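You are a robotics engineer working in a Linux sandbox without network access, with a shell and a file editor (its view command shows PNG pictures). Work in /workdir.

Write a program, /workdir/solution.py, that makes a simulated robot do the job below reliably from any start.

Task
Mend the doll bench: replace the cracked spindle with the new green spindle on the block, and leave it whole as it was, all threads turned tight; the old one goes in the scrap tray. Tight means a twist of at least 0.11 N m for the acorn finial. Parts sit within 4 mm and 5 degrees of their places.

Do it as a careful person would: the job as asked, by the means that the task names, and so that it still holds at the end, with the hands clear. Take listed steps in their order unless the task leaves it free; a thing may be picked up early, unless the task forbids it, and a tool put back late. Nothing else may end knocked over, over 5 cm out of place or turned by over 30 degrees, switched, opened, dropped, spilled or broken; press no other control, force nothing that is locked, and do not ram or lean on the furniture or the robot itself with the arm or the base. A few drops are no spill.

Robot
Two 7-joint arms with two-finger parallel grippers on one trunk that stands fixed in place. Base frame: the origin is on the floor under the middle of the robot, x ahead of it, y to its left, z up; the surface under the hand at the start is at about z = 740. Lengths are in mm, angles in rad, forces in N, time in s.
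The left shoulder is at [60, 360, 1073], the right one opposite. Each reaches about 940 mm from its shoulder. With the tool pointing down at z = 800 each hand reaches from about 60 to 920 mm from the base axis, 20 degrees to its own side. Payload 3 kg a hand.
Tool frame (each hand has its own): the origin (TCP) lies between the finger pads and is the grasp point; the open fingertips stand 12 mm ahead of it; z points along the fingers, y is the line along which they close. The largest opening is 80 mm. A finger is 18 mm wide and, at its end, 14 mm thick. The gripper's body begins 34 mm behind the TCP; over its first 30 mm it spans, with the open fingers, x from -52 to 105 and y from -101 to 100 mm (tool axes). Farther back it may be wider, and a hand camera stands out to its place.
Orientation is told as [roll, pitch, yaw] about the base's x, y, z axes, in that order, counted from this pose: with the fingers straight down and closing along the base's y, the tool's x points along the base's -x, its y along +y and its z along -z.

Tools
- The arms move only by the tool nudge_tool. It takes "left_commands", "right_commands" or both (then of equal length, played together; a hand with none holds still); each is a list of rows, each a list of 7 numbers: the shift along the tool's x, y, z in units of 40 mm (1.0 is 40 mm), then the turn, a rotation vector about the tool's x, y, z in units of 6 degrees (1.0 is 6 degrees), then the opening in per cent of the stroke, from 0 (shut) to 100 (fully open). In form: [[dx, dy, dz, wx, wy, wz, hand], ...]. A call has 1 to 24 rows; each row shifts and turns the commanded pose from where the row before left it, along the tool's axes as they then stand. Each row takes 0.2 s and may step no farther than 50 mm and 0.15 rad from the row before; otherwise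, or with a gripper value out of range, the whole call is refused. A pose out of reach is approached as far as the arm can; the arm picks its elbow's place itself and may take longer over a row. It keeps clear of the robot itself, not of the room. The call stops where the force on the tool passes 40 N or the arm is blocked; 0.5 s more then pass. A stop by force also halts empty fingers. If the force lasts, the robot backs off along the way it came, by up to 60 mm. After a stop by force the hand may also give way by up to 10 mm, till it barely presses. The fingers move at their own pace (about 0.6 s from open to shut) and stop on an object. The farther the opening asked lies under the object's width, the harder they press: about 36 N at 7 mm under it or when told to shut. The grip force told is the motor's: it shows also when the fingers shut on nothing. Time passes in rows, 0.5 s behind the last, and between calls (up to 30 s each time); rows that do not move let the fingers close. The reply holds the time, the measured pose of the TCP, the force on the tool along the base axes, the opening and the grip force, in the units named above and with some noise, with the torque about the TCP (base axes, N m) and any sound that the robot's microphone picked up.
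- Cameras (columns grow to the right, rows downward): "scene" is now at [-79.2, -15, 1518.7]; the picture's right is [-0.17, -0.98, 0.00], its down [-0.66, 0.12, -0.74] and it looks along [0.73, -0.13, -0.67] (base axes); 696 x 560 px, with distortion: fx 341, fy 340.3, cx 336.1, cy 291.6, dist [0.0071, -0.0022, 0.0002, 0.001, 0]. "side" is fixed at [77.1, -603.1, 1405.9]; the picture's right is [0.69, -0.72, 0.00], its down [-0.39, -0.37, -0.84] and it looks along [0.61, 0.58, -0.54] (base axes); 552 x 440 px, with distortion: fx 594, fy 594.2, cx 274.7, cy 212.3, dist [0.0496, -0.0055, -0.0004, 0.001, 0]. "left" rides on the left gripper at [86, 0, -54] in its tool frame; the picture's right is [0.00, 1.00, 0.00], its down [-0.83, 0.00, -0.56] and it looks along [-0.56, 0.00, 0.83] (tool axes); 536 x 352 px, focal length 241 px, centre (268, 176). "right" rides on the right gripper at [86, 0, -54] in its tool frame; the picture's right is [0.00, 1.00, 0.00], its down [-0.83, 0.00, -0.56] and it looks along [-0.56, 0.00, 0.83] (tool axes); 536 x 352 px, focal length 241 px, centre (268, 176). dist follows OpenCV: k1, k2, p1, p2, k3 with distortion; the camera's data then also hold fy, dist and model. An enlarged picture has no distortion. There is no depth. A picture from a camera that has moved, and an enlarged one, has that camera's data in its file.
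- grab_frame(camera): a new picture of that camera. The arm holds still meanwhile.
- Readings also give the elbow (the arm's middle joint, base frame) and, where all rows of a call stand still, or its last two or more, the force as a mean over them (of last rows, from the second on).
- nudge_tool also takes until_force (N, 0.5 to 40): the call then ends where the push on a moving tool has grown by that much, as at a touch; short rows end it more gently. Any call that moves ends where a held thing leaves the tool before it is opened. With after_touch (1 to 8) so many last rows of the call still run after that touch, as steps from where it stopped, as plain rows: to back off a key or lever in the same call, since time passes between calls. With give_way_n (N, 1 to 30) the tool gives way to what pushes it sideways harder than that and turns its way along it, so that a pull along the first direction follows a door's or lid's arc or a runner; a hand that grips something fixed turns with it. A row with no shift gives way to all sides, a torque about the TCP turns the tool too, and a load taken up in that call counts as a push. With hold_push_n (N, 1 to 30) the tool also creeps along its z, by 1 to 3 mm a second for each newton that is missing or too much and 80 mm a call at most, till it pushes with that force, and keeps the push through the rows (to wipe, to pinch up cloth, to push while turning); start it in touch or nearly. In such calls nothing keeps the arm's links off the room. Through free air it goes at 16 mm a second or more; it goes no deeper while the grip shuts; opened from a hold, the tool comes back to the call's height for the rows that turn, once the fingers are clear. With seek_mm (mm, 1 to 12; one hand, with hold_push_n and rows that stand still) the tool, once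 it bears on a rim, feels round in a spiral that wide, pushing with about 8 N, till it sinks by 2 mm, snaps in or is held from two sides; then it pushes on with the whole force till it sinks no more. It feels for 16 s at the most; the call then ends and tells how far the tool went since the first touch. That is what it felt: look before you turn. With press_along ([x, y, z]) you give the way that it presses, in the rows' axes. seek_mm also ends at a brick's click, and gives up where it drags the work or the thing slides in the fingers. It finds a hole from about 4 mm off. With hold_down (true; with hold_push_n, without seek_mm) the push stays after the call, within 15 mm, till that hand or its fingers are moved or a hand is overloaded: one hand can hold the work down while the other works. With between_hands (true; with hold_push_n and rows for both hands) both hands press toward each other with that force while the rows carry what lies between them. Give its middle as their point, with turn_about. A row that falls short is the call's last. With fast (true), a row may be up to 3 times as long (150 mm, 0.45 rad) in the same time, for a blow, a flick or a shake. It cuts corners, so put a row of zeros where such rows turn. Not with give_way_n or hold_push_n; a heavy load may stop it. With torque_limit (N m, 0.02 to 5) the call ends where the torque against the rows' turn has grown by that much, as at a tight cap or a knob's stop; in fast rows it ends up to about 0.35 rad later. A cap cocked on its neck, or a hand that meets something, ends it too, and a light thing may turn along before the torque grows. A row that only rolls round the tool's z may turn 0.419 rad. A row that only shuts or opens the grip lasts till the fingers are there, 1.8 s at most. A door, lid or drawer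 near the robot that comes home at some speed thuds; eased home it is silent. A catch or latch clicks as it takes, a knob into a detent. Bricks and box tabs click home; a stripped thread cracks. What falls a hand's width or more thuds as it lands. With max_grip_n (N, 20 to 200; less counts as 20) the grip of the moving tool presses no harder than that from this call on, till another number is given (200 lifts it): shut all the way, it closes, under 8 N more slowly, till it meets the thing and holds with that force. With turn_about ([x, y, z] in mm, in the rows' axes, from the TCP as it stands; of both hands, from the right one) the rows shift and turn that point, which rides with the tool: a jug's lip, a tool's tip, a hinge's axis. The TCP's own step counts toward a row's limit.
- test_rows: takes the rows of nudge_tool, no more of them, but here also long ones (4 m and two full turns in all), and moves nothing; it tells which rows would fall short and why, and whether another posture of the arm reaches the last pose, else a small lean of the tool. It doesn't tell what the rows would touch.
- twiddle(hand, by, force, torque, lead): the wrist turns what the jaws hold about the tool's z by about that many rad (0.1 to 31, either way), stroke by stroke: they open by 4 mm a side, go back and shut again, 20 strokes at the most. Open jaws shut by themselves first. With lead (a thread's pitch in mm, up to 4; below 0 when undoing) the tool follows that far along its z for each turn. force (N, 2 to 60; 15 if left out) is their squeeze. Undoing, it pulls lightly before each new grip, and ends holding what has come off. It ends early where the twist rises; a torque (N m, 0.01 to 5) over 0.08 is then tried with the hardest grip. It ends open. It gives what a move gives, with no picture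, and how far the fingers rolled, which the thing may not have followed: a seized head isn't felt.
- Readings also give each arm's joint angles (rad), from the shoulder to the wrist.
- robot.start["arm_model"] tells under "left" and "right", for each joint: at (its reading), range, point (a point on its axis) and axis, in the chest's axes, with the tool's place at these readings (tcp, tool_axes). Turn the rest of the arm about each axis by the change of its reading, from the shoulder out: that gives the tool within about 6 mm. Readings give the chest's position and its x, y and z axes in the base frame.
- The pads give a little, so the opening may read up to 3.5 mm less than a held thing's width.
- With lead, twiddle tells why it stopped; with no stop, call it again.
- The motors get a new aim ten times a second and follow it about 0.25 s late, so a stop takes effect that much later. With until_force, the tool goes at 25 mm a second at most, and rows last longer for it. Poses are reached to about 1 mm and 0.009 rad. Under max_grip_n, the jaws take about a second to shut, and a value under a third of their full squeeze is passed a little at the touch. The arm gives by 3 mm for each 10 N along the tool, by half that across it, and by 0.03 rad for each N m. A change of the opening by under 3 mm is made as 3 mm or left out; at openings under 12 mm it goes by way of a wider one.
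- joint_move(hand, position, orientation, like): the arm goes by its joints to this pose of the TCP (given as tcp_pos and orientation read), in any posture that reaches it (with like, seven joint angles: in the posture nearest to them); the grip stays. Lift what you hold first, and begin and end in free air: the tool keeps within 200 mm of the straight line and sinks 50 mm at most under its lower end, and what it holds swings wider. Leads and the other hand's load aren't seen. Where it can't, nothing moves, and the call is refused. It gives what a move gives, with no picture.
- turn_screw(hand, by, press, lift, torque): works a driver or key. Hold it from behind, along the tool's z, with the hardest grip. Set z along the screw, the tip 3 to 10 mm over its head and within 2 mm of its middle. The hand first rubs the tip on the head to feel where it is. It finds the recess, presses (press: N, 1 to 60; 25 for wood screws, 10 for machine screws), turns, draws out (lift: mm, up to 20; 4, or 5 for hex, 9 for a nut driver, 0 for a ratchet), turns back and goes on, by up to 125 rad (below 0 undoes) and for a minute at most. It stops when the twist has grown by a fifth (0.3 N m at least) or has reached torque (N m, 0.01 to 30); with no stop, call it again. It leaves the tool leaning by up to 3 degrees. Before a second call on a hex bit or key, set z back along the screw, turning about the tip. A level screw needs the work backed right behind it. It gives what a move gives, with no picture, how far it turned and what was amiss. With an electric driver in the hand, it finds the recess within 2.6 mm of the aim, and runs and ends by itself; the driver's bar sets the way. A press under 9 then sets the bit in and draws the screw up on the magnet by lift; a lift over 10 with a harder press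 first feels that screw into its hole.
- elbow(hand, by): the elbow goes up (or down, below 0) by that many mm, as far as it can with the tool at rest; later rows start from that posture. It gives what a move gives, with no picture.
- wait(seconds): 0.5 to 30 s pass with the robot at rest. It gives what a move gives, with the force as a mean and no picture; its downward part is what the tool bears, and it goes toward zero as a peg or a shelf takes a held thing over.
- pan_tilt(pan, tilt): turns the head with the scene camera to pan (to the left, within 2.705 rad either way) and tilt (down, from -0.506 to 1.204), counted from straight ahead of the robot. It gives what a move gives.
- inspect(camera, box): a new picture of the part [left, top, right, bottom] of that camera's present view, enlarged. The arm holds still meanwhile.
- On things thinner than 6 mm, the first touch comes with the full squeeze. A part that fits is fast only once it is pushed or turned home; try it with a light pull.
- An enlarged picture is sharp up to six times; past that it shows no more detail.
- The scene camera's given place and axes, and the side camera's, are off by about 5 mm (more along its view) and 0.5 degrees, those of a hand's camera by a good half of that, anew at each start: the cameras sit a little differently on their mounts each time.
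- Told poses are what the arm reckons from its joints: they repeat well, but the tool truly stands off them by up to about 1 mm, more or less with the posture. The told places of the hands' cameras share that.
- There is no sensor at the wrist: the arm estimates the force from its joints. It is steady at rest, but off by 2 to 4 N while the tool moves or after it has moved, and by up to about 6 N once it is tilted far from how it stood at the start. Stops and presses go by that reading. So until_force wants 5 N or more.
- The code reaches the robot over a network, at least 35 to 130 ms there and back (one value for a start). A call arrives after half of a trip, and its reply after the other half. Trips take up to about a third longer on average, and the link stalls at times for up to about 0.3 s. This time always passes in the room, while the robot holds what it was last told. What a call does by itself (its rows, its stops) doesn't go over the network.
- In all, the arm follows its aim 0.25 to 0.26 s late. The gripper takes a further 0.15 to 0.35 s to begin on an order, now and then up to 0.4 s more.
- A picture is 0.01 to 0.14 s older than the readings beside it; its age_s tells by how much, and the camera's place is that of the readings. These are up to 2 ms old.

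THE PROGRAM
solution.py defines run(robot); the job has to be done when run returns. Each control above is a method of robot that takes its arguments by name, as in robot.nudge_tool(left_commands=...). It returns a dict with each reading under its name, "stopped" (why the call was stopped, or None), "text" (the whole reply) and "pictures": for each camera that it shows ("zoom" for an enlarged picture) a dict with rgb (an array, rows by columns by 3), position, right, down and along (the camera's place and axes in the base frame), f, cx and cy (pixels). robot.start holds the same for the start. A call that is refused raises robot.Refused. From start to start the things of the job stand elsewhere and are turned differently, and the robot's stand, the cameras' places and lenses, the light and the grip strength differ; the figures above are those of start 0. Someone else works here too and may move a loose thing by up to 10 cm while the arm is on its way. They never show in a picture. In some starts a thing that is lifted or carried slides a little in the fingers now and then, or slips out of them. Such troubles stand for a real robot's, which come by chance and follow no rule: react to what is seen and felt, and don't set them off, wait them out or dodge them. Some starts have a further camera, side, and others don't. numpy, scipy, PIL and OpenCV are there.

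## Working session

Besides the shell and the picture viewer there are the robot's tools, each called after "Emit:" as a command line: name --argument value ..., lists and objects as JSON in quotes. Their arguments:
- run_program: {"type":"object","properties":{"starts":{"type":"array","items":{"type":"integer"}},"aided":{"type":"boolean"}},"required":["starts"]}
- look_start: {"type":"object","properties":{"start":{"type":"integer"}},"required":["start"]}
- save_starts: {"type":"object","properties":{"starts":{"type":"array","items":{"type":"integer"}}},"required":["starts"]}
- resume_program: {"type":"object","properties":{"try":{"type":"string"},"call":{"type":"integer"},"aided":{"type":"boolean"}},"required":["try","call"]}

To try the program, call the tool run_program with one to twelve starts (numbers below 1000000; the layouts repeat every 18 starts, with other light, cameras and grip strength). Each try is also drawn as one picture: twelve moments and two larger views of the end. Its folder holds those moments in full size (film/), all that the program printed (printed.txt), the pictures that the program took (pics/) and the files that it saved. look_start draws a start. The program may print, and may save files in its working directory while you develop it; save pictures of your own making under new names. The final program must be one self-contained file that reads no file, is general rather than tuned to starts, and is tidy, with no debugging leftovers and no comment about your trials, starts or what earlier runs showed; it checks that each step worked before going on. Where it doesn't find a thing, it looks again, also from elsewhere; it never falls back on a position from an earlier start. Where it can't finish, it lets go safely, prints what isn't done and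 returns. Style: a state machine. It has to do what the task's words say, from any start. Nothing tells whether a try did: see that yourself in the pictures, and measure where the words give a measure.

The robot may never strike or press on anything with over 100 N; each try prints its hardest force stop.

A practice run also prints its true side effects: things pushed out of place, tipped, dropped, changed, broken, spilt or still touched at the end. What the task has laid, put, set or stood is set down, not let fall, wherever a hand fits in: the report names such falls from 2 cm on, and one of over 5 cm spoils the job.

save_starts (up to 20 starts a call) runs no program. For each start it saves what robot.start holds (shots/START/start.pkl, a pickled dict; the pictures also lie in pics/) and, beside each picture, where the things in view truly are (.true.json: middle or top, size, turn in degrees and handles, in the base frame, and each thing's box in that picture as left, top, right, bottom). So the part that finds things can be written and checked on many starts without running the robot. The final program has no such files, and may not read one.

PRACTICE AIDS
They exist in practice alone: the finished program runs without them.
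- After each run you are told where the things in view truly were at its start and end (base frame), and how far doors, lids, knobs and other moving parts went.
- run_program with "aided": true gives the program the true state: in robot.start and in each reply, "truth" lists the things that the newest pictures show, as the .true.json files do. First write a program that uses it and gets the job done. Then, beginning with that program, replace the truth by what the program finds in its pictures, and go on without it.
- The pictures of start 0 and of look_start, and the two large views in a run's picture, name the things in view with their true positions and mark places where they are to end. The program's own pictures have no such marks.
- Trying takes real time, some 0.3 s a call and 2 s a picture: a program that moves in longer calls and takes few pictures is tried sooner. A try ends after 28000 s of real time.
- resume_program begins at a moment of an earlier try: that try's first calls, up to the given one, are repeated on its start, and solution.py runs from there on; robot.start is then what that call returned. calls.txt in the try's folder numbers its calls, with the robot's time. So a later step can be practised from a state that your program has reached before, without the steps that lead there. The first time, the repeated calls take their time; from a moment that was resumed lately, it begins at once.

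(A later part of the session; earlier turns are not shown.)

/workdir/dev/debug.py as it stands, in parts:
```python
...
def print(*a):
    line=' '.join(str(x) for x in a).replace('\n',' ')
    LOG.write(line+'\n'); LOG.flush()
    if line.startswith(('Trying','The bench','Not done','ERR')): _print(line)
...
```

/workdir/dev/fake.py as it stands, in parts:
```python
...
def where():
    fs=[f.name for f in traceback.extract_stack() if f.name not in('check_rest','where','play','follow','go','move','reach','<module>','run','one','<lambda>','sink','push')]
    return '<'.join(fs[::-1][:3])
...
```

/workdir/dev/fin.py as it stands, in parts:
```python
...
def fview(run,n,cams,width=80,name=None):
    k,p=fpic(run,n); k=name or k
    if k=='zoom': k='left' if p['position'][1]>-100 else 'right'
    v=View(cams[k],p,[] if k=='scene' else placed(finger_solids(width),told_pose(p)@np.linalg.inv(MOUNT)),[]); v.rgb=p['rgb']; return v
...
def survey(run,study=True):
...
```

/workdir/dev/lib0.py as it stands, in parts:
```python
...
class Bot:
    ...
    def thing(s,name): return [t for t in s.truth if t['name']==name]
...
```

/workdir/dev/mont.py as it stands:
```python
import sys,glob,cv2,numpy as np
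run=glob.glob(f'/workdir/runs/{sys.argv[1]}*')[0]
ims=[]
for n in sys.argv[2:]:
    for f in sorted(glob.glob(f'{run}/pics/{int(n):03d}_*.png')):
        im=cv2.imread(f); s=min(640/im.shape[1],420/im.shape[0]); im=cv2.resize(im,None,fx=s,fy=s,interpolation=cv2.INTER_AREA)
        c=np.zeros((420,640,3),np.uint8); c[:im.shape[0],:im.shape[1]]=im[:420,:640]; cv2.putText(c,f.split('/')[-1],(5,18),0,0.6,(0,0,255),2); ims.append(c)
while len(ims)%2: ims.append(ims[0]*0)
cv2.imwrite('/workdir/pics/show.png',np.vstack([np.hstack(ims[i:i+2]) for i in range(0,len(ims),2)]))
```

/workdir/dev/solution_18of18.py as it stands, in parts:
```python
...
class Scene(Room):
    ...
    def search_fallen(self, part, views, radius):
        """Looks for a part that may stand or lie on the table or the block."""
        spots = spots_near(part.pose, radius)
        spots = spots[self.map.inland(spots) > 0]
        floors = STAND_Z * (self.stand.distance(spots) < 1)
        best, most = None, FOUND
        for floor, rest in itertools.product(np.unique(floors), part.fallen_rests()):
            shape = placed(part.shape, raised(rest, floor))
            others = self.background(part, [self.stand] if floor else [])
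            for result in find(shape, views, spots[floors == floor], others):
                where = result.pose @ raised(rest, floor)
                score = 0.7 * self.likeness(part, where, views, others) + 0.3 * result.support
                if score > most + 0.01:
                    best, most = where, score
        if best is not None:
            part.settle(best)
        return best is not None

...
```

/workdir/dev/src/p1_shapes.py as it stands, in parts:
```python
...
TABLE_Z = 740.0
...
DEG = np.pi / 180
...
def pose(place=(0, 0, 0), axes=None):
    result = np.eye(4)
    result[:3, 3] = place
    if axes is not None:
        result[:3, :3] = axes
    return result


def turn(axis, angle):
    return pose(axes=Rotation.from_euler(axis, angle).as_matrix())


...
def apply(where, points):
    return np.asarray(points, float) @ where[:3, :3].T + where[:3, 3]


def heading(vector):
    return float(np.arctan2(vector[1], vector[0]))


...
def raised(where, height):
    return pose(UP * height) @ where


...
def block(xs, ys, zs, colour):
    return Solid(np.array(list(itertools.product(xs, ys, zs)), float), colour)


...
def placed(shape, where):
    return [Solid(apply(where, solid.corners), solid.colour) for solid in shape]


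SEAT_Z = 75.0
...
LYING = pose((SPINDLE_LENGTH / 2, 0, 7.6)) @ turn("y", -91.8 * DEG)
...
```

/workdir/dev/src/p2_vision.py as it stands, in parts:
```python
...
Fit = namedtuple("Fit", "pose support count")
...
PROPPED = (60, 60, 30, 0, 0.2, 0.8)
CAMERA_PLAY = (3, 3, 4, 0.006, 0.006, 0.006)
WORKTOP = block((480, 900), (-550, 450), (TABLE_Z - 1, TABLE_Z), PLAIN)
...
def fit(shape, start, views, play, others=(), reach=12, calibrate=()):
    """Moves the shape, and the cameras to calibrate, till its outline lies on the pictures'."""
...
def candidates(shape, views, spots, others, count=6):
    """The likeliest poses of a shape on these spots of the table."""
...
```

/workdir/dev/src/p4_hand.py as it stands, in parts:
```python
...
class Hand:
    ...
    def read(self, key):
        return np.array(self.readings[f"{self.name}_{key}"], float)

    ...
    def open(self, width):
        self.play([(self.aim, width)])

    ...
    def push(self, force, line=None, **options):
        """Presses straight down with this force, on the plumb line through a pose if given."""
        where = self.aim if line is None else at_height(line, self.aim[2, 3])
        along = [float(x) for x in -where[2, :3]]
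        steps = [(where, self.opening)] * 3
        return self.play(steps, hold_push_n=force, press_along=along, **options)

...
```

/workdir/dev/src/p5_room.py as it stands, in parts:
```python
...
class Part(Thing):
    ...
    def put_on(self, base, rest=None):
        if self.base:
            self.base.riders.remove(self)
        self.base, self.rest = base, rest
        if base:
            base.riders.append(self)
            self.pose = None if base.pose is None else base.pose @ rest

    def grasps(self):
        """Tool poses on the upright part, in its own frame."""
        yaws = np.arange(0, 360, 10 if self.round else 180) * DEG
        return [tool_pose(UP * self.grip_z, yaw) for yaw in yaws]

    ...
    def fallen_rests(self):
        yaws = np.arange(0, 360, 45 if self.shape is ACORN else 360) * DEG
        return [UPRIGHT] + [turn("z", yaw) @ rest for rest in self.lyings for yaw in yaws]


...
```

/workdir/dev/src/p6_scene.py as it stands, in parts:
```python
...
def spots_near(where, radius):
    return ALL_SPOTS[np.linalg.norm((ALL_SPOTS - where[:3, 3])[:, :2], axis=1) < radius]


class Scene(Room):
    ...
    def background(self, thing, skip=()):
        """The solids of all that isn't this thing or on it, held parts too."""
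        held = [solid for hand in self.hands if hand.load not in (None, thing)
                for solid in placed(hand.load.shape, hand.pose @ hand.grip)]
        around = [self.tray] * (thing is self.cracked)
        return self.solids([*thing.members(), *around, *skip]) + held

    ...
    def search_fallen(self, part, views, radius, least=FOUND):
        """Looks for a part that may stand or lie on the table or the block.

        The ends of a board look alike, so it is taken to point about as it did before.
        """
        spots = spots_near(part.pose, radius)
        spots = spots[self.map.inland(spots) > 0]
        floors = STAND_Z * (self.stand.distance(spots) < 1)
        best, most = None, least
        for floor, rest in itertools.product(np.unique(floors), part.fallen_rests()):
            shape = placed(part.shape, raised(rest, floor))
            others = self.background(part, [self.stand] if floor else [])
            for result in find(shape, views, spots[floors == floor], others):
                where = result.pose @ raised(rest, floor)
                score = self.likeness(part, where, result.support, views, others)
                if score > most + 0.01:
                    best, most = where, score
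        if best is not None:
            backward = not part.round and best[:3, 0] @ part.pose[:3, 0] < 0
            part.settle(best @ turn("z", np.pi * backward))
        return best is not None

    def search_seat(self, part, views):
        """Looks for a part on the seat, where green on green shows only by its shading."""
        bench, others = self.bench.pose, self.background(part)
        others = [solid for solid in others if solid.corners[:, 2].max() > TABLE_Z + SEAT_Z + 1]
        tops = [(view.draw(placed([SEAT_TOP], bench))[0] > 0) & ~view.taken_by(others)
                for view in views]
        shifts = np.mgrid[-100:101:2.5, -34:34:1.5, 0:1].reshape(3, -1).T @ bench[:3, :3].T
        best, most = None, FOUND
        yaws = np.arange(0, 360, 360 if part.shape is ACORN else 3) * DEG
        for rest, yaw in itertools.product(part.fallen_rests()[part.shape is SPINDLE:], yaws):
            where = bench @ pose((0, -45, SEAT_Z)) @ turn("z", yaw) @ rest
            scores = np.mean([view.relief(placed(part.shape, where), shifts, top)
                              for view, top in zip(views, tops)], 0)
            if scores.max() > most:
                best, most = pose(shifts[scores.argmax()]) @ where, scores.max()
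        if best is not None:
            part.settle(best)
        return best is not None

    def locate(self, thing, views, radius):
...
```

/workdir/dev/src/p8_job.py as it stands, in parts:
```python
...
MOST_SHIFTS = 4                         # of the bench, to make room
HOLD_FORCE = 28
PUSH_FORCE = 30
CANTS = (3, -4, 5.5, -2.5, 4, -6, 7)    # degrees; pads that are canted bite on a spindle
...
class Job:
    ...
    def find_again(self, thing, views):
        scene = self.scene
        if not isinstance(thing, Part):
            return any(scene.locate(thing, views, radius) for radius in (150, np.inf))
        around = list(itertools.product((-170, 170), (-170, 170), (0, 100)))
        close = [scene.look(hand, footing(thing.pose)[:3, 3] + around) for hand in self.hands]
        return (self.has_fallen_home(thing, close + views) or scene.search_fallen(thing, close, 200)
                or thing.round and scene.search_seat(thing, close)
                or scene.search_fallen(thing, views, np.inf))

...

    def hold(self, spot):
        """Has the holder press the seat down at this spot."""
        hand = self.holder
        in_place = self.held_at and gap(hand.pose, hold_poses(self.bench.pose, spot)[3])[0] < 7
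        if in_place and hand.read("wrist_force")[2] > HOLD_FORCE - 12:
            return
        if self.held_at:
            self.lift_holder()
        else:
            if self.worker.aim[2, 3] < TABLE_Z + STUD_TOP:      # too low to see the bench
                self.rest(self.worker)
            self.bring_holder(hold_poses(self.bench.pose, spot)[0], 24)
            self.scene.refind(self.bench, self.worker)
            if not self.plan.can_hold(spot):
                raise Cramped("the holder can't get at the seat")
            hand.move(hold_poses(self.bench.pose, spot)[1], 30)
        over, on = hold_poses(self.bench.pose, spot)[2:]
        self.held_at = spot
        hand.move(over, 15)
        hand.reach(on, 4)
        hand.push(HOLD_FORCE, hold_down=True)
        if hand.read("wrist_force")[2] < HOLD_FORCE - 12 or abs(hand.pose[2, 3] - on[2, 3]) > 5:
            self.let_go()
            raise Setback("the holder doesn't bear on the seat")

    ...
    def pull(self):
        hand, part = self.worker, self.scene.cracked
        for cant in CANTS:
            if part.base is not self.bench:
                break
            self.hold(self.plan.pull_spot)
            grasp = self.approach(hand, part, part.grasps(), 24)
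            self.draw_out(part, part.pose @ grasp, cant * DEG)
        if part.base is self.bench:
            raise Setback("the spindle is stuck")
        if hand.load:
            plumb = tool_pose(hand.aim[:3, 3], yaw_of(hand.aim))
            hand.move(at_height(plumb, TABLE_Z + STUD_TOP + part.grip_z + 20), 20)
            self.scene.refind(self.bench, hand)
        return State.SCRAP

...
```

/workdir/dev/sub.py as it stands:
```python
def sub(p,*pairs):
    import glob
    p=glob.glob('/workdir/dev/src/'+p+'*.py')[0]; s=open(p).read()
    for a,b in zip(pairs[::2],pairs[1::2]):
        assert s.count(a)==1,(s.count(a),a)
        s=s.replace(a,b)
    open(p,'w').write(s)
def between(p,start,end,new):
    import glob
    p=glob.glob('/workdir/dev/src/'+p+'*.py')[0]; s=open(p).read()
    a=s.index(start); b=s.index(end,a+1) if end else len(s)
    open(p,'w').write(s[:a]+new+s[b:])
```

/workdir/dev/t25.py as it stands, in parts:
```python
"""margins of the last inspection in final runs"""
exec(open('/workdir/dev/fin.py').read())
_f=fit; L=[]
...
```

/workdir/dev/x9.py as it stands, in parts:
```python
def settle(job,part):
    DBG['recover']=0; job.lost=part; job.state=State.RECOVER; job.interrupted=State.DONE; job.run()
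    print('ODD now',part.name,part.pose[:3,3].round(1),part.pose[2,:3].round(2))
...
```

Emit:
run_program --starts '[1094,1095,1096,1097,1098,1099,1100,1101,1102,1103,1104,1109]'

```text
start 1094: the program ran to its end; ended at 842 s after 431 calls; force stops 0; side effects: none; picture: runs/076_start1094/film.png
truly, at the start (base frame, mm): doll bench seat middle [693.0, -179.0, 841.0], turned -103.0 degrees; green spindle middle [736.0, -136.0, 857.0], turned -103.0 degrees; green spindle middle [728.0, -170.0, 857.0], turned -103.0 degrees; green spindle middle [635.0, -367.0, 806.0], turned -121.0 degrees; green spindle middle [713.0, -236.0, 857.0], turned -103.0 degrees; spindle rail middle [725.0, -186.0, 907.0], turned -103.0 degrees; yellow crest board middle [725.0, -186.0, 933.0], turned -103.0 degrees; acorn finial middle [745.0, -100.0, 946.0], turned -103.0 degrees; acorn finial middle [704.0, -272.0, 946.0], turned -103.0 degrees; cracked spindle middle [721.0, -203.0, 857.0], turned -103.0 degrees; doll scrap top [644.0, 194.0, 744.0], turned -114.0 degrees; block middle [621.0, -391.0, 752.0], turned -121.0 degrees
truly, at the end (base frame, mm): doll bench seat middle [694.0, -179.0, 841.0], turned -103.0 degrees; green spindle middle [738.0, -137.0, 857.0], turned -103.0 degrees; green spindle middle [730.0, -170.0, 857.0], turned -103.0 degrees; green spindle middle [722.0, -203.0, 857.0], turned -33.0 degrees; green spindle middle [714.0, -236.0, 857.0], turned -103.0 degrees; spindle rail middle [726.0, -187.0, 907.0], turned -103.0 degrees; yellow crest board middle [726.0, -186.0, 933.0], turned -103.0 degrees; acorn finial middle [746.0, -101.0, 946.0], turned 6.0 degrees; acorn finial middle [706.0, -272.0, 946.0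], turned 167.0 degrees; cracked spindle middle [660.0, 190.0, 750.0], turned -47.0 degrees; doll scrap top [652.0, 200.0, 744.0], turned -113.0 degrees
truly, parts that move: kit box inner wall turns from 90 (shut) to 0 (open) degrees: -0 at the start, -0 to -0 on the way, -0 at the end
The bench is mended.

start 1095: the program ran to its end; ended at 847 s after 424 calls; force stops 0; side effects: none; picture: runs/076_start1095/film.png
truly, at the start (base frame, mm): doll bench seat middle [725.0, -58.0, 841.0], turned -131.0 degrees; green spindle middle [783.0, -41.0, 857.0], turned -131.0 degrees; green spindle middle [760.0, -66.0, 857.0], turned -131.0 degrees; green spindle middle [626.0, -368.0, 806.0], turned -107.0 degrees; green spindle middle [716.0, -118.0, 857.0], turned -131.0 degrees; spindle rail middle [749.0, -79.0, 907.0], turned -131.0 degrees; yellow crest board middle [749.0, -79.0, 933.0], turned -131.0 degrees; acorn finial middle [807.0, -13.0, 946.0], turned -131.0 degrees; acorn finial middle [691.0, -145.0, 946.0], turned -131.0 degrees; cracked spindle middle [738.0, -92.0, 857.0], turned -131.0 degrees; doll scrap top [688.0, 216.0, 744.0], turned -105.0 degrees; block middle [618.0, -395.0, 752.0], turned -107.0 degrees
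truly, at the end (base frame, mm): doll bench seat middle [726.0, -59.0, 841.0], turned -131.0 degrees; green spindle middle [784.0, -42.0, 857.0], turned -131.0 degrees; green spindle middle [762.0, -68.0, 857.0], turned -131.0 degrees; green spindle middle [739.0, -94.0, 857.0], turned -32.0 degrees; green spindle middle [717.0, -119.0, 857.0], turned -131.0 degrees; spindle rail middle [750.0, -81.0, 907.0], turned -131.0 degrees; yellow crest board middle [750.0, -81.0, 933.0], turned -131.0 degrees; acorn finial middle [809.0, -15.0, 946.0], turned -170.0 degrees; acorn finial middle [692.0, -147.0, 946.0], turned 173.0 degrees; cracked spindle middle [687.0, 218.0, 750.0], turned -22.0 degrees; doll scrap top [688.0, 216.0, 744.0], turned -105.0 degrees
truly, parts that move: kit box inner wall turns from 90 (shut) to 0 (open) degrees: -0 at the start, -0 to -0 on the way, -0 at the end
The bench is mended.

start 1096: the program ran to its end; ended at 1717 s after 1345 calls; force stops 0; side effects: none; picture: runs/076_start1096/film.png
truly, at the start (base frame, mm): doll bench seat middle [799.0, -245.0, 841.0], turned -106.0 degrees; green spindle middle [844.0, -205.0, 857.0], turned -106.0 degrees; green spindle middle [835.0, -238.0, 857.0], turned -106.0 degrees; green spindle middle [524.0, -326.0, 806.0], turned -94.0 degrees; green spindle middle [817.0, -303.0, 857.0], turned -106.0 degrees; spindle rail middle [831.0, -254.0, 907.0], turned -106.0 degrees; yellow crest board middle [831.0, -254.0, 933.0], turned -106.0 degrees; acorn finial middle [854.0, -169.0, 946.0], turned -106.0 degrees; acorn finial middle [807.0, -339.0, 946.0], turned -106.0 degrees; cracked spindle middle [826.0, -270.0, 857.0], turned -106.0 degrees; doll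 scrap top [591.0, 26.0, 744.0], turned 151.0 degrees; block middle [522.0, -354.0, 752.0], turned -94.0 degrees
truly, at the end (base frame, mm): doll bench seat middle [682.0, -166.0, 841.0], turned -180.0 degrees; green spindle middle [733.0, -198.0, 857.0], turned -180.0 degrees; green spindle middle [699.0, -199.0, 857.0], turned -180.0 degrees; green spindle middle [666.0, -199.0, 857.0], turned -100.0 degrees; green spindle middle [631.0, -199.0, 857.0], turned -180.0 degrees; spindle rail middle [683.0, -199.0, 907.0], turned -180.0 degrees; yellow crest board middle [597.0, 50.0, 792.0], turned 156.0 degrees; acorn finial middle [613.0, -330.0, 752.0], turned 37.0 degrees; acorn finial middle [683.0, -350.0, 756.0], turned 129.0 degrees; cracked spindle middle [589.0, 27.0, 750.0], turned 58.0 degrees; doll scrap top [586.0, 29.0, 744.0], turned 151.0 degrees
truly, parts that move: kit box inner wall turns from 90 (shut) to 0 (open) degrees: -0 at the start, -0 to -0 on the way, -0 at the end
Trying to fit the new spindle, the rail, the crest board and the finials: the right hand was stopped: stopped in row 6 (right hand): the held thing left the tool; the commanded pose is now the measured one.
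Trying to fit the new spindle, the rail, the crest board and the finials: the right hand was stopped: stopped in row 5 (right hand): the held thing left the tool; the commanded pose is now the measured one.
Trying to find out how things stand: the crest board isn't to be seen.
Trying to find out how things stand: the crest board isn't to be seen.
Trying to find out how things stand: the crest board isn't to be seen.
Trying to find out how things stand: the crest board isn't to be seen.
Trying to find out how things stand: the crest board isn't to be seen.
Trying to find out how things stand: the crest board isn't to be seen.
Trying to find out how things stand: the crest board isn't to be seen.
Trying to find out how things stand: the crest board isn't to be seen.
Trying to find out how things stand: the crest board isn't to be seen.
Trying to find out how things stand: the crest board isn't to be seen.
Trying to find out how things stand: the crest board isn't to be seen.
Trying to find out how things stand: the crest board isn't to be seen.
Trying to find out how things stand: the crest board isn't to be seen.
Trying to find out how things stand: the crest board isn't to be seen.
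Trying to find out how things stand: the crest board isn't to be seen.
Trying to find out how things stand: the crest board isn't to be seen.
Trying to find out how things stand: the crest board isn't to be seen.
Trying to find out how things stand: the crest board isn't to be seen.
Trying to find out how things stand: the crest board isn't to be seen.
Not done: fit the new spindle, the rail, the crest board and the finials; check the part last fitted; take back a part that doesn't sit right; tighten the finials; check that all parts sit right; stand the bench as it stood

start 1097: the program ran to its end; ended at 856 s after 436 calls; force stops 0; side effects: none; picture: runs/076_start1097/film.png
truly, at the start (base frame, mm): doll bench seat middle [551.0, -179.0, 841.0], turned -61.0 degrees; green spindle middle [555.0, -118.0, 857.0], turned -61.0 degrees; green spindle middle [572.0, -148.0, 857.0], turned -61.0 degrees; green spindle middle [465.0, -377.0, 806.0], turned -117.0 degrees; green spindle middle [605.0, -208.0, 857.0], turned -61.0 degrees; spindle rail middle [580.0, -163.0, 907.0], turned -61.0 degrees; yellow crest board middle [580.0, -163.0, 933.0], turned -61.0 degrees; acorn finial middle [537.0, -86.0, 946.0], turned -61.0 degrees; acorn finial middle [622.0, -240.0, 946.0], turned -61.0 degrees; cracked spindle middle [588.0, -178.0, 857.0], turned -61.0 degrees; doll scrap top [572.0, 52.0, 744.0], turned 128.0 degrees; scrap tray middle [572.0, 52.0, 756.0], turned 128.0 degrees
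truly, at the end (base frame, mm): doll bench seat middle [552.0, -179.0, 841.0], turned -62.0 degrees; green spindle middle [556.0, -118.0, 857.0], turned -62.0 degrees; green spindle middle [572.0, -148.0, 857.0], turned -62.0 degrees; green spindle middle [589.0, -178.0, 857.0], turned 19.0 degrees; green spindle middle [605.0, -208.0, 857.0], turned -62.0 degrees; spindle rail middle [580.0, -163.0, 907.0], turned -62.0 degrees; yellow crest board middle [581.0, -163.0, 933.0], turned -62.0 degrees; acorn finial middle [539.0, -86.0, 946.0], turned -47.0 degrees; acorn finial middle [622.0, -241.0, 946.0], turned -132.0 degrees; cracked spindle middle [573.0, 52.0, 750.0], turned -145.0 degrees; doll scrap top [577.0, 47.0, 744.0], turned 128.0 degrees; block middle [452.0, -402.0, 752.0], turned -117.0 degrees; red jar middle [475.0, 470.0, 755.0], turned -90.0 degrees
The bench is mended.

start 1098: the program ran to its end; ended at 988 s after 529 calls; force stops 0; side effects: none; picture: runs/076_start1098/film.png
truly, at the start (base frame, mm): doll bench seat middle [657.0, -183.0, 841.0], turned -39.0 degrees; green spindle middle [638.0, -126.0, 857.0], turned -39.0 degrees; green spindle middle [665.0, -147.0, 857.0], turned -39.0 degrees; green spindle middle [636.0, -427.0, 806.0], turned -113.0 degrees; green spindle middle [717.0, -190.0, 857.0], turned -39.0 degrees; spindle rail middle [678.0, -158.0, 907.0], turned -39.0 degrees; yellow crest board middle [678.0, -158.0, 933.0], turned -39.0 degrees; acorn finial middle [610.0, -103.0, 946.0], turned -39.0 degrees; acorn finial middle [746.0, -214.0, 946.0], turned -39.0 degrees; cracked spindle middle [691.0, -169.0, 857.0], turned -39.0 degrees; doll scrap top [668.0, 129.0, 744.0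], turned -57.0 degrees
truly, at the end (base frame, mm): doll bench seat middle [657.0, -182.0, 841.0], turned -39.0 degrees; green spindle middle [638.0, -125.0, 857.0], turned -39.0 degrees; green spindle middle [664.0, -146.0, 857.0], turned -39.0 degrees; green spindle middle [691.0, -168.0, 857.0], turned 50.0 degrees; green spindle middle [717.0, -189.0, 857.0], turned -39.0 degrees; spindle rail middle [678.0, -157.0, 907.0], turned -39.0 degrees; yellow crest board middle [678.0, -157.0, 933.0], turned -39.0 degrees; acorn finial middle [609.0, -102.0, 946.0], turned 38.0 degrees; acorn finial middle [746.0, -212.0, 946.0], turned -68.0 degrees; cracked spindle middle [670.0, 128.0, 750.0], turned -150.0 degrees; doll scrap top [671.0, 125.0, 744.0], turned -57.0 degrees
Trying to fit the new spindle, the rail, the crest board and the finials: the right hand was stopped: stopped in row 21 (right hand): the held thing left the tool; the commanded pose is now the measured one.
Trying to fetch a part that has gone astray: neither hand can get at the crest board.
Trying to fit the new spindle, the rail, the crest board and the finials: the finial doesn't stand as it was left.
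The bench is mended.

start 1099: the program ran to its end; ended at 888 s after 444 calls; force stops 0; side effects: none; picture: runs/076_start1099/film.png
truly, at the start (base frame, mm): doll bench seat middle [570.0, -192.0, 841.0], turned -81.0 degrees; green spindle middle [593.0, -137.0, 857.0], turned -81.0 degrees; green spindle middle [599.0, -170.0, 857.0], turned -81.0 degrees; green spindle middle [658.0, -365.0, 806.0], turned -80.0 degrees; green spindle middle [610.0, -237.0, 857.0], turned -81.0 degrees; spindle rail middle [602.0, -187.0, 907.0], turned -81.0 degrees; yellow crest board middle [602.0, -187.0, 933.0], turned -81.0 degrees; acorn finial middle [588.0, -100.0, 946.0], turned -81.0 degrees; acorn finial middle [616.0, -274.0, 946.0], turned -81.0 degrees; cracked spindle middle [604.0, -204.0, 857.0], turned -81.0 degrees; doll scrap top [738.0, -115.0, 744.0], turned -91.0 degrees
truly, at the end (base frame, mm): doll bench seat middle [573.0, -192.0, 841.0], turned -81.0 degrees; green spindle middle [597.0, -136.0, 857.0], turned -81.0 degrees; green spindle middle [603.0, -170.0, 857.0], turned -81.0 degrees; green spindle middle [608.0, -203.0, 857.0], turned 79.0 degrees; green spindle middle [614.0, -237.0, 857.0], turned -81.0 degrees; spindle rail middle [605.0, -187.0, 907.0], turned -81.0 degrees; yellow crest board middle [605.0, -187.0, 933.0], turned -81.0 degrees; acorn finial middle [591.0, -100.0, 946.0], turned -39.0 degrees; acorn finial middle [620.0, -273.0, 946.0], turned -166.0 degrees; cracked spindle middle [737.0, -117.0, 750.0], turned 176.0 degrees; doll scrap top [737.0, -119.0, 744.0], turned -91.0 degrees; red jar middle [525.0, 470.0, 755.0], turned -90.0 degrees
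The bench is mended.

start 1100: the program ran to its end; ended at 947 s after 508 calls; force stops 0; side effects: none; picture: runs/076_start1100/film.png
truly, at the start (base frame, mm): doll bench seat middle [665.0, -176.0, 841.0], turned -53.0 degrees; green spindle middle [660.0, -116.0, 857.0], turned -53.0 degrees; green spindle middle [681.0, -143.0, 857.0], turned -53.0 degrees; green spindle middle [609.0, -466.0, 806.0], turned -54.0 degrees; green spindle middle [722.0, -197.0, 857.0], turned -53.0 degrees; spindle rail middle [691.0, -156.0, 907.0], turned -53.0 degrees; yellow crest board middle [691.0, -156.0, 933.0], turned -53.0 degrees; acorn finial middle [638.0, -86.0, 946.0], turned -53.0 degrees; acorn finial middle [744.0, -226.0, 946.0], turned -53.0 degrees; cracked spindle middle [701.0, -170.0, 857.0], turned -53.0 degrees; doll scrap top [657.0, 92.0, 744.0], turned -79.0 degrees; scrap tray middle [657.0, 92.0, 756.0], turned -79.0 degrees; flask middle [676.0, 356.0, 751.0], turned -82.0 degrees; blue jar middle [575.0, 360.0, 755.0], turned -90.0 degrees
truly, at the end (base frame, mm): doll bench seat middle [667.0, -176.0, 841.0], turned -53.0 degrees; green spindle middle [662.0, -116.0, 857.0], turned -53.0 degrees; green spindle middle [682.0, -143.0, 857.0], turned -52.0 degrees; green spindle middle [703.0, -170.0, 857.0], turned 126.0 degrees; green spindle middle [723.0, -197.0, 857.0], turned -53.0 degrees; spindle rail middle [693.0, -156.0, 907.0], turned -53.0 degrees; yellow crest board middle [693.0, -156.0, 933.0], turned -53.0 degrees; acorn finial middle [640.0, -86.0, 946.0], turned 19.0 degrees; acorn finial middle [746.0, -227.0, 946.0], turned -135.0 degrees; cracked spindle middle [658.0, 91.0, 750.0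], turned -172.0 degrees; doll scrap top [658.0, 90.0, 744.0], turned -79.0 degrees; red jar middle [475.0, 370.0, 755.0], turned -90.0 degrees; kit box left front ear middle [426.0, 524.0, 741.0], turned to -0.0 degrees (shut 90.0, open 0.0)
truly, parts that move: kit box left front ear turns from 90 (shut) to 0 (open) degrees: -0 at the start, -0 to -0 on the way, -0 at the end; kit box inner wall turns from 90 (shut) to 0 (open) degrees: -0 at the start, -0 to -0 on the way, -0 at the end; kit box wall top turns from 90 (shut) to 0 (open) degrees: -0 at the start, -0 to -0 on the way, -0 at the end
Trying to fit the new spindle, the rail, the crest board and the finials: the right hand was stopped: stopped in row 13 (right hand): the held thing left the tool; the commanded pose is now the measured one.
Trying to fetch a part that has gone astray: neither hand can get at the rail.
The bench is mended.

start 1101: the program ran to its end; ended at 819 s after 432 calls; force stops 0; side effects: none; picture: runs/076_start1101/film.png
truly, at the start (base frame, mm): doll bench seat middle [677.0, -32.0, 841.0], turned -133.0 degrees; green spindle middle [736.0, -17.0, 857.0], turned -133.0 degrees; green spindle middle [712.0, -42.0, 857.0], turned -133.0 degrees; green spindle middle [682.0, -189.0, 806.0], turned -95.0 degrees; green spindle middle [665.0, -91.0, 857.0], turned -133.0 degrees; spindle rail middle [700.0, -55.0, 907.0], turned -133.0 degrees; yellow crest board middle [700.0, -54.0, 933.0], turned -133.0 degrees; acorn finial middle [761.0, 9.0, 946.0], turned -133.0 degrees; acorn finial middle [640.0, -118.0, 946.0], turned -133.0 degrees; cracked spindle middle [689.0, -67.0, 857.0], turned -133.0 degrees; doll scrap top [691.0, 202.0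, 744.0], turned -129.0 degrees; block middle [680.0, -217.0, 752.0], turned -95.0 degrees
truly, at the end (base frame, mm): doll bench seat middle [677.0, -32.0, 841.0], turned -134.0 degrees; green spindle middle [736.0, -18.0, 857.0], turned -134.0 degrees; green spindle middle [713.0, -42.0, 857.0], turned -134.0 degrees; green spindle middle [689.0, -67.0, 857.0], turned -56.0 degrees; green spindle middle [666.0, -92.0, 857.0], turned -134.0 degrees; spindle rail middle [701.0, -54.0, 907.0], turned -134.0 degrees; yellow crest board middle [701.0, -54.0, 933.0], turned -134.0 degrees; acorn finial middle [762.0, 9.0, 946.0], turned -68.0 degrees; acorn finial middle [640.0, -118.0, 946.0], turned 164.0 degrees; cracked spindle middle [692.0, 204.0, 750.0], turned -43.0 degrees; doll scrap top [694.0, 207.0, 744.0], turned -129.0 degrees
The bench is mended.

start 1102: the program ran to its end; ended at 838 s after 411 calls; force stops 0; side effects: none; picture: runs/076_start1102/film.png
truly, at the start (base frame, mm): doll bench seat middle [595.0, -128.0, 841.0], turned -34.0 degrees; green spindle middle [571.0, -73.0, 857.0], turned -34.0 degrees; green spindle middle [599.0, -92.0, 857.0], turned -34.0 degrees; green spindle middle [539.0, -293.0, 806.0], turned -78.0 degrees; green spindle middle [655.0, -130.0, 857.0], turned -34.0 degrees; spindle rail middle [613.0, -101.0, 907.0], turned -34.0 degrees; yellow crest board middle [613.0, -101.0, 933.0], turned -34.0 degrees; acorn finial middle [541.0, -52.0, 946.0], turned -34.0 degrees; acorn finial middle [686.0, -151.0, 946.0], turned -34.0 degrees; cracked spindle middle [627.0, -111.0, 857.0], turned -34.0 degrees; doll scrap top [571.0, 107.0, 744.0], turned 154.0 degrees; scrap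 tray middle [571.0, 107.0, 756.0], turned 154.0 degrees
truly, at the end (base frame, mm): doll bench seat middle [595.0, -128.0, 841.0], turned -35.0 degrees; green spindle middle [572.0, -72.0, 857.0], turned -35.0 degrees; green spindle middle [600.0, -92.0, 857.0], turned -35.0 degrees; green spindle middle [628.0, -111.0, 857.0], turned 66.0 degrees; green spindle middle [656.0, -130.0, 857.0], turned -35.0 degrees; spindle rail middle [613.0, -101.0, 907.0], turned -35.0 degrees; yellow crest board middle [614.0, -101.0, 933.0], turned -35.0 degrees; acorn finial middle [541.0, -51.0, 946.0], turned -59.0 degrees; acorn finial middle [686.0, -151.0, 946.0], turned -94.0 degrees; cracked spindle middle [571.0, 108.0, 750.0], turned 61.0 degrees; doll scrap top [568.0, 109.0, 744.0], turned 154.0 degrees
The bench is mended.

start 1103: the program ran to its end; ended at 906 s after 466 calls; force stops 0; side effects: none; picture: runs/076_start1103/film.png
truly, at the start (base frame, mm): doll bench seat middle [617.0, -216.0, 841.0], turned -71.0 degrees; green spindle middle [631.0, -158.0, 857.0], turned -71.0 degrees; green spindle middle [642.0, -190.0, 857.0], turned -71.0 degrees; green spindle middle [737.0, -410.0, 806.0], turned -95.0 degrees; green spindle middle [665.0, -254.0, 857.0], turned -71.0 degrees; spindle rail middle [648.0, -206.0, 907.0], turned -71.0 degrees; yellow crest board middle [648.0, -206.0, 933.0], turned -71.0 degrees; acorn finial middle [619.0, -123.0, 946.0], turned -71.0 degrees; acorn finial middle [677.0, -289.0, 946.0], turned -71.0 degrees; cracked spindle middle [654.0, -222.0, 857.0], turned -71.0 degrees; doll scrap top [810.0, -184.0, 744.0], turned -82.0 degrees
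truly, at the end (base frame, mm): doll bench seat middle [619.0, -215.0, 841.0], turned -71.0 degrees; green spindle middle [633.0, -157.0, 857.0], turned -71.0 degrees; green spindle middle [644.0, -189.0, 857.0], turned -71.0 degrees; green spindle middle [656.0, -221.0, 857.0], turned -32.0 degrees; green spindle middle [666.0, -253.0, 857.0], turned -71.0 degrees; spindle rail middle [650.0, -205.0, 907.0], turned -71.0 degrees; yellow crest board middle [650.0, -205.0, 933.0], turned -71.0 degrees; acorn finial middle [622.0, -121.0, 946.0], turned 19.0 degrees; acorn finial middle [678.0, -288.0, 946.0], turned -139.0 degrees; cracked spindle middle [798.0, -201.0, 750.0], turned 164.0 degrees; doll scrap top [809.0, -189.0, 744.0], turned -82.0 degrees
The bench is mended.

start 1104: the program ran to its end; ended at 851 s after 443 calls; force stops 0; side effects: none; picture: runs/076_start1104/film.png
truly, at the start (base frame, mm): doll bench seat middle [648.0, -252.0, 841.0], turned -39.0 degrees; green spindle middle [629.0, -194.0, 857.0], turned -39.0 degrees; green spindle middle [655.0, -216.0, 857.0], turned -39.0 degrees; green spindle middle [698.0, -437.0, 806.0], turned -51.0 degrees; green spindle middle [708.0, -259.0, 857.0], turned -39.0 degrees; spindle rail middle [668.0, -226.0, 907.0], turned -39.0 degrees; yellow crest board middle [668.0, -226.0, 933.0], turned -39.0 degrees; acorn finial middle [600.0, -171.0, 946.0], turned -39.0 degrees; acorn finial middle [736.0, -282.0, 946.0], turned -39.0 degrees; cracked spindle middle [681.0, -237.0, 857.0], turned -39.0 degrees; doll scrap top [654.0, -20.0, 744.0], turned -91.0 degrees
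truly, at the end (base frame, mm): doll bench seat middle [651.0, -250.0, 841.0], turned -40.0 degrees; green spindle middle [632.0, -193.0, 857.0], turned -40.0 degrees; green spindle middle [658.0, -214.0, 857.0], turned -40.0 degrees; green spindle middle [684.0, -236.0, 857.0], turned 172.0 degrees; green spindle middle [711.0, -258.0, 857.0], turned -40.0 degrees; spindle rail middle [671.0, -225.0, 907.0], turned -40.0 degrees; yellow crest board middle [671.0, -225.0, 933.0], turned -39.0 degrees; acorn finial middle [603.0, -169.0, 946.0], turned -39.0 degrees; acorn finial middle [739.0, -281.0, 946.0], turned 136.0 degrees; cracked spindle middle [653.0, -18.0, 750.0], turned -4.0 degrees; doll scrap top [655.0, -16.0, 744.0], turned -91.0 degrees
The bench is mended.

start 1109: the program ran to its end; ended at 999 s after 557 calls; force stops 1, the hardest at 40 N; side effects: none; picture: runs/076_start1109/film.png
truly, at the start (base frame, mm): doll bench seat middle [659.0, -222.0, 841.0], turned -28.0 degrees; green spindle middle [628.0, -170.0, 857.0], turned -28.0 degrees; green spindle middle [659.0, -186.0, 857.0], turned -28.0 degrees; green spindle middle [814.0, -448.0, 806.0], turned -86.0 degrees; green spindle middle [719.0, -217.0, 857.0], turned -28.0 degrees; spindle rail middle [674.0, -194.0, 907.0], turned -28.0 degrees; yellow crest board middle [674.0, -194.0, 933.0], turned -28.0 degrees; acorn finial middle [596.0, -153.0, 946.0], turned -28.0 degrees; acorn finial middle [752.0, -234.0, 946.0], turned -28.0 degrees; cracked spindle middle [689.0, -201.0, 857.0], turned -28.0 degrees; doll scrap top [656.0, 133.0, 744.0], turned -114.0 degrees
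truly, at the end (base frame, mm): doll bench seat middle [660.0, -221.0, 841.0], turned -28.0 degrees; green spindle middle [630.0, -168.0, 857.0], turned -28.0 degrees; green spindle middle [660.0, -184.0, 857.0], turned -28.0 degrees; green spindle middle [690.0, -200.0, 857.0], turned 32.0 degrees; green spindle middle [720.0, -215.0, 857.0], turned -28.0 degrees; spindle rail middle [676.0, -192.0, 907.0], turned -28.0 degrees; yellow crest board middle [675.0, -192.0, 933.0], turned -28.0 degrees; acorn finial middle [597.0, -151.0, 946.0], turned -92.0 degrees; acorn finial middle [753.0, -232.0, 946.0], turned -113.0 degrees; cracked spindle middle [657.0, 135.0, 750.0], turned 153.0 degrees; doll scrap top [658.0, 136.0, 744.0], turned -114.0 degrees
truly, parts that move: kit box inner wall turns from 90 (shut) to 0 (open) degrees: -0 at the start, -0 to -0 on the way, -0 at the end
Trying to take off the finials, the crest board and the rail: the stroke was stopped: stopped in row 7 (left hand): the force on the tool passed its limit at 40 N (the readings are from after the stop); the commanded pose is now the measured one.
Trying to take off the finials, the crest board and the rail: the finial doesn't come off.
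Trying to take off the finials, the crest board and the rail: the finial doesn't come off.
The bench is mended.
```

```bash
cd /workdir; ls runs/076_start1096/pics/*.png | sed 's/.*\///; s/.png//' | sort -n | sed -n 30,75p | tr '\n' ' '
```

```text
198_right 212_right 218_right 219_right 221_right 235_right 239_right 240_zoom 253_right 254_zoom 256_right 264_right 267_right 268_zoom 271_zoom 282_right 283_zoom 285_right 296_left 297_right 298_scene 299_zoom 300_zoom 306_zoom 314_right 321_right 336_left 342_left 347_right 358_left 359_right 360_scene 361_zoom 362_zoom 369_zoom 376_left 377_right 378_scene 379_zoom 380_zoom 387_zoom 395_left 396_right 397_scene 398_zoom 399_zoom 
```

```bash
cd /workdir; python3 dev/mont.py 076_start1096 300 321 336 342 347 361
```

```text
(no output)
```

View /workdir/pics/show.png

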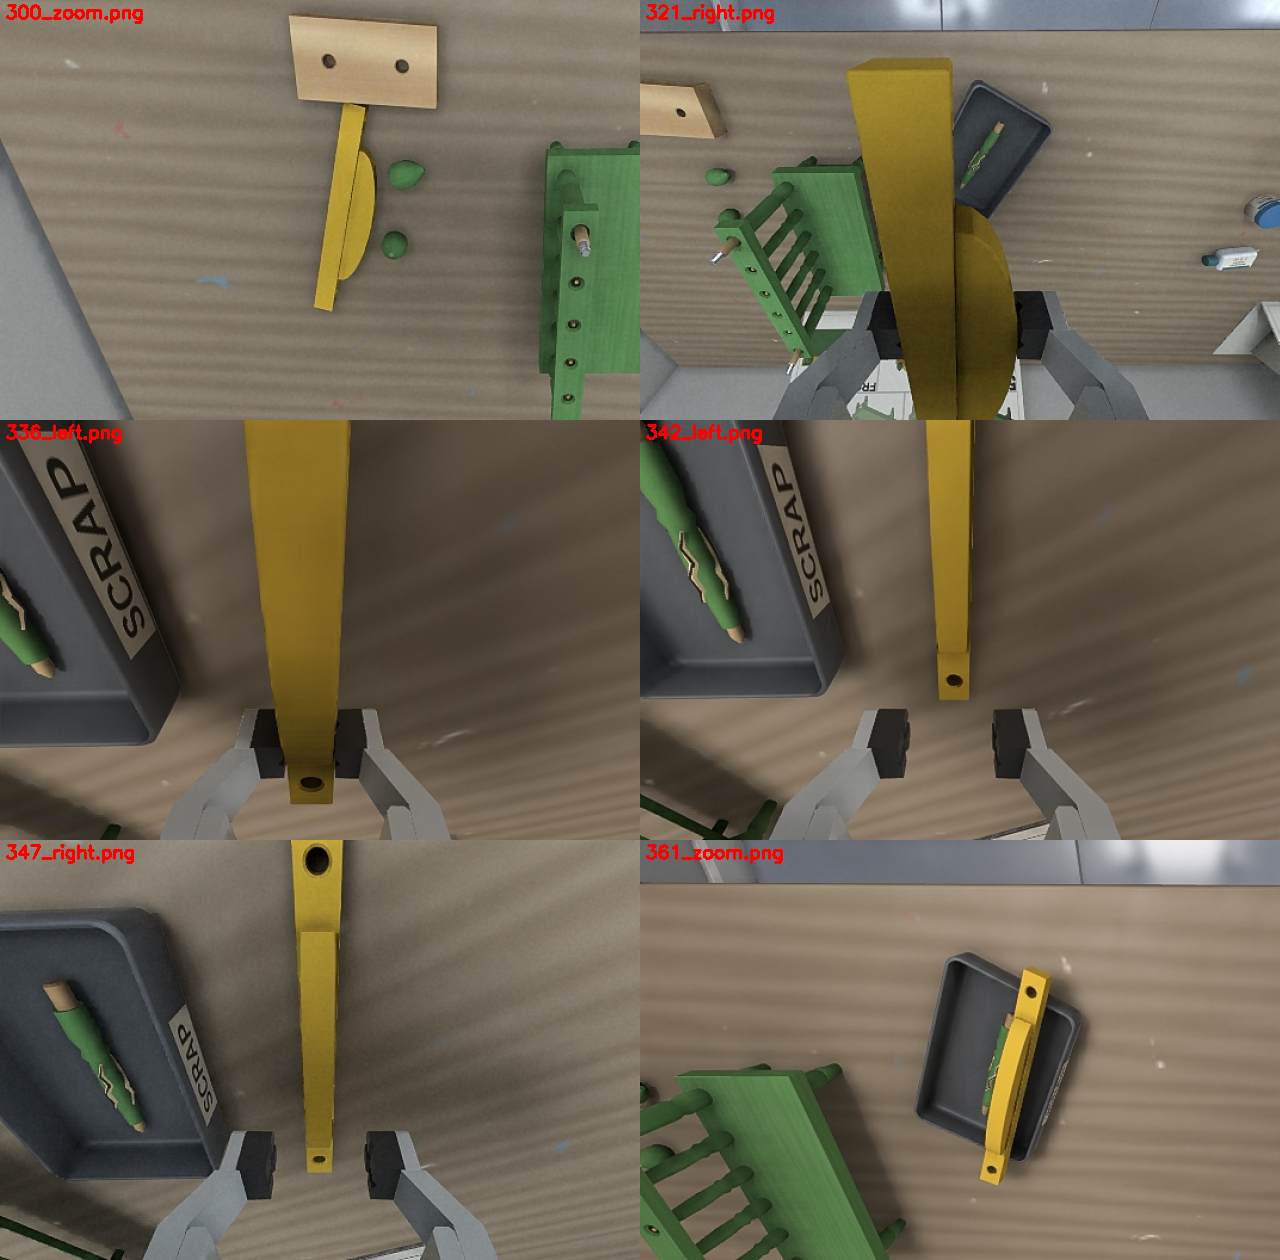

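```bash
cd /workdir; export OMP_NUM_THREADS=1; cat > /tmp/ed.py <<'EOF'
exec(open('/workdir/dev/sub.py').read())
sub('p6','''        """Looks for a part that may stand or lie on the table or the block.

        The ends of a board look alike, so it is taken to point about as it did before.
        """
''','''        """Looks for a part that may stand or lie on the table or the block."""
''','''                    best, most = where, score
        if best is not None:
            backward = not part.round and best[:3, 0] @ part.pose[:3, 0] < 0
            part.settle(best @ turn("z", np.pi * backward))
        return best is not None
''','''                    best, most = where, score
        return part.turns_up(best)

    def search_aloft(self, board, views):
        """Looks for a board that has come to rest on top of something, or leaning on it."""
        spots, others = spots_near(board.pose, 200), self.background(board, [self.tray, self.stand])
        best = Fit(None, 0.6, 0)
        for height, rest in itertools.product((16, 32, 48, SEAT_Z), board.fallen_rests()[:2]):
            rest = raised(rest, height)
            over = [solid for solid in others if solid.corners[:, 2].max() > TABLE_Z + height + 1]
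            for guess in candidates(placed(board.shape, rest), views, spots, over, 4):
                result = fit(board.shape, guess @ rest, views, ALOFT, over, 30)
                if result.support > best.support + 0.01 and result.count > 150:
                    best = result
        return board.turns_up(best.pose)
''','''                best, most = pose(shifts[scores.argmax()]) @ where, scores.max()
        if best is not None:
            part.settle(best)
        return best is not None
''','''                best, most = pose(shifts[scores.argmax()]) @ where, scores.max()
        return part.turns_up(best)
''')
sub('p5','''    def grasps(self):
''','''    def turns_up(self, where):
        """Takes this pose, unless it is None, as the one it was found in; tells whether it was.

        The ends of a board look alike, so it is taken to point about as it did before.
        """
        if where is not None:
            backward = not self.round and where[:3, 0] @ self.pose[:3, 0] < 0
            self.pose = where @ turn("z", np.pi * backward)
        return where is not None

    def grasps(self):
''')
sub('p2','''CAMERA_PLAY =''','''ALOFT = (30, 30, 30, 0.15, 0.3, 0.3)
CAMERA_PLAY =''')
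sub('p8','''                or thing.round and scene.search_seat(thing, close)
''','''                or not thing.round and scene.search_aloft(thing, close)
                or thing is not scene.crest and scene.search_seat(thing, close)
''','''HOLD_FORCE = 28
''','''LIGHT_HOLD, FIRM_HOLD = 22, 28          # on the seat: against a twist, and against a pull
''','''    def hold(self, spot):
''','''    def hold(self, spot, force=LIGHT_HOLD):
''','[2] > HOLD_FORCE - 12','[2] > force - 12','hand.push(HOLD_FORCE,','hand.push(force,','[2] < HOLD_FORCE - 12','[2] < force - 12',
'self.hold(self.plan.pull_spot)','self.hold(self.plan.pull_spot, FIRM_HOLD)')
EOF
python3 /tmp/ed.py; cat > dev/t29.py <<'EOF'
exec(open('/workdir/dev/fin.py').read())
import time
run='076_start1096'; sc,views,cams=survey(run)
sc.bench.settle(pose((683,-199,740))@turn('z',np.pi)); sc.cracked=sc.spindles[2]; sc.cracked.put_on(None); sc.cracked.pose=pose((589,27,744))@turn('z',-25*DEG)@LYING
sc.new.put_on(sc.bench,sc.cracked.seat)
for f,p in zip(sc.finials,((613,-330,740),(683,-350,740))): f.put_on(None); f.pose=pose(p)
c=sc.crest; c.put_on(None)
for n in (361,379,398):
    c.pose=pose((610,70,740))@turn('z',2.8); close=[fview(run,n,cams,80,'left'),fview(run,n+1,cams,80,'right')]
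    t=time.process_time(); print(sc.search_aloft(c,close),apply(c.pose,(0,0,20)).round(1),heading(c.pose[:3,0])/DEG,c.pose[:3,2].round(2),fit(c.shape,c.pose,close,np.zeros(6),sc.background(c),3)[1:],time.process_time()-t)
EOF
python3 dev/t29.py; cat dev/x9.py; grep "^== " runs/064_start2068/log.txt | head -24 | awk '{printf "%s:%s ",$2,$5}'
```

```text
True [597.4  49.3 792.6] 155.62148346087906 [0.01 0.   1.  ] (0.9875799852142494, 506) 2.420798372
True [596.7  49.7 792.9] 155.60948519453663 [0.   0.01 1.  ] (0.9835616122024339, 360) 2.067160232999999
True [597.6  49.3 792.4] 155.61521970704672 [0.01 0.   1.  ] (0.9888256480693116, 501) 2.4388489280000005

def settle(job,part):
    DBG['recover']=0; job.lost=part; job.state=State.RECOVER; job.interrupted=State.DONE; job.run()
    print('ODD now',part.name,part.pose[:3,3].round(1),part.pose[2,:3].round(2))
def EXPERIMENT(job):
    DBG['job']=job; sc=job.scene; ref=Scene(job.hands,None); w,h=job.worker,job.holder
    for t,r in zip(sc.things,ref.things):
        for a in ('lyings','misjudged'):
            if hasattr(r,a): setattr(t,a,getattr(r,a))
    for e in job.hands: e.shut_width=0
    job.rest(h); rail=sc.rail
    job.take(w,rail,rail.grasps()); w.move(raised(w.aim,60),8)
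    ws=[sc.stand.pose@pose((56,0,28.5))@turn('z',a*DEG)@turn('y',0.14)@pose((95,0,0))@turn('z',b) for a in range(-100,101,20) for b in (0,np.pi)]
    ws=[x for x in ws if sc.map.inland(apply(x,[(103,0,0),(-103,0,0)])).min()>30]
    gs=[x@np.linalg.inv(w.grip) for x in ws]
    k=int(np.argmax(sc.clearance(w,gs,40,touch=[sc.stand],slack=0.3)))
    sc.travel(w,raised(gs[k],40)); w.move(gs[k],6); w.open(45); w.load=None; rail.pose=footing(ws[k]); w.move(raised(w.aim,70))
    settle(job,rail)
    job.take(w,rail,rail.grasps()); print('ODD took',rail.pose[:3,3].round(1),rail.pose[2,:3].round(2)); w.move(raised(w.aim,25),5)
    job.park(w)
    for i,(t0,t1) in enumerate(((-28,46),(45,-29),(-28,55),(55,-29))):
        f=sc.finials[i%2]; job.rest(h)
        gs=[g for g in f.awkward_grasps(f.pose) if abs(tilt_of(g)-t0*DEG)<0.01]
        try:
            job.take(w,f,gs); w.move(raised(w.aim,40),8)
            Ts=[p@tool_pose(UP*20,0,t1*DEG) for p in job.plan.bare_poses(np.array([680,-480,0]),160)[::7] if sc.map.inland(p[None,:3,3])[0]>110]
            T=Ts[int(np.argmax(np.minimum(sc.clearance(w,Ts,45,slack=0.3,laden=False),14)+0.1*np.minimum(sc.distance(np.array(Ts)[:,:3,3]),60)))]; sc.travel(w,raised(T,40)); w.move(T,8); w.open(45); w.move(raised(w.aim,70))
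            w.load=None; f.pose=footing(T)
        except Setback as e: print('ODD',e)
        if w.load: job.park(w)
        else: settle(job,f)
    job.state=State.PULL; job.run()
survey:0 study:5 turn_bench:16 take_apart:27 take_apart:80 take_apart:121 take_apart:136 take_apart:151 pull:151 scrap:170 scrap:191 build:191 check_fit:218 build:220 check_fit:244 build:246 check_fit:268 build:270 check_fit:289 build:291 retrieve:291 recover:309 retrieve:327 recover:348 
```

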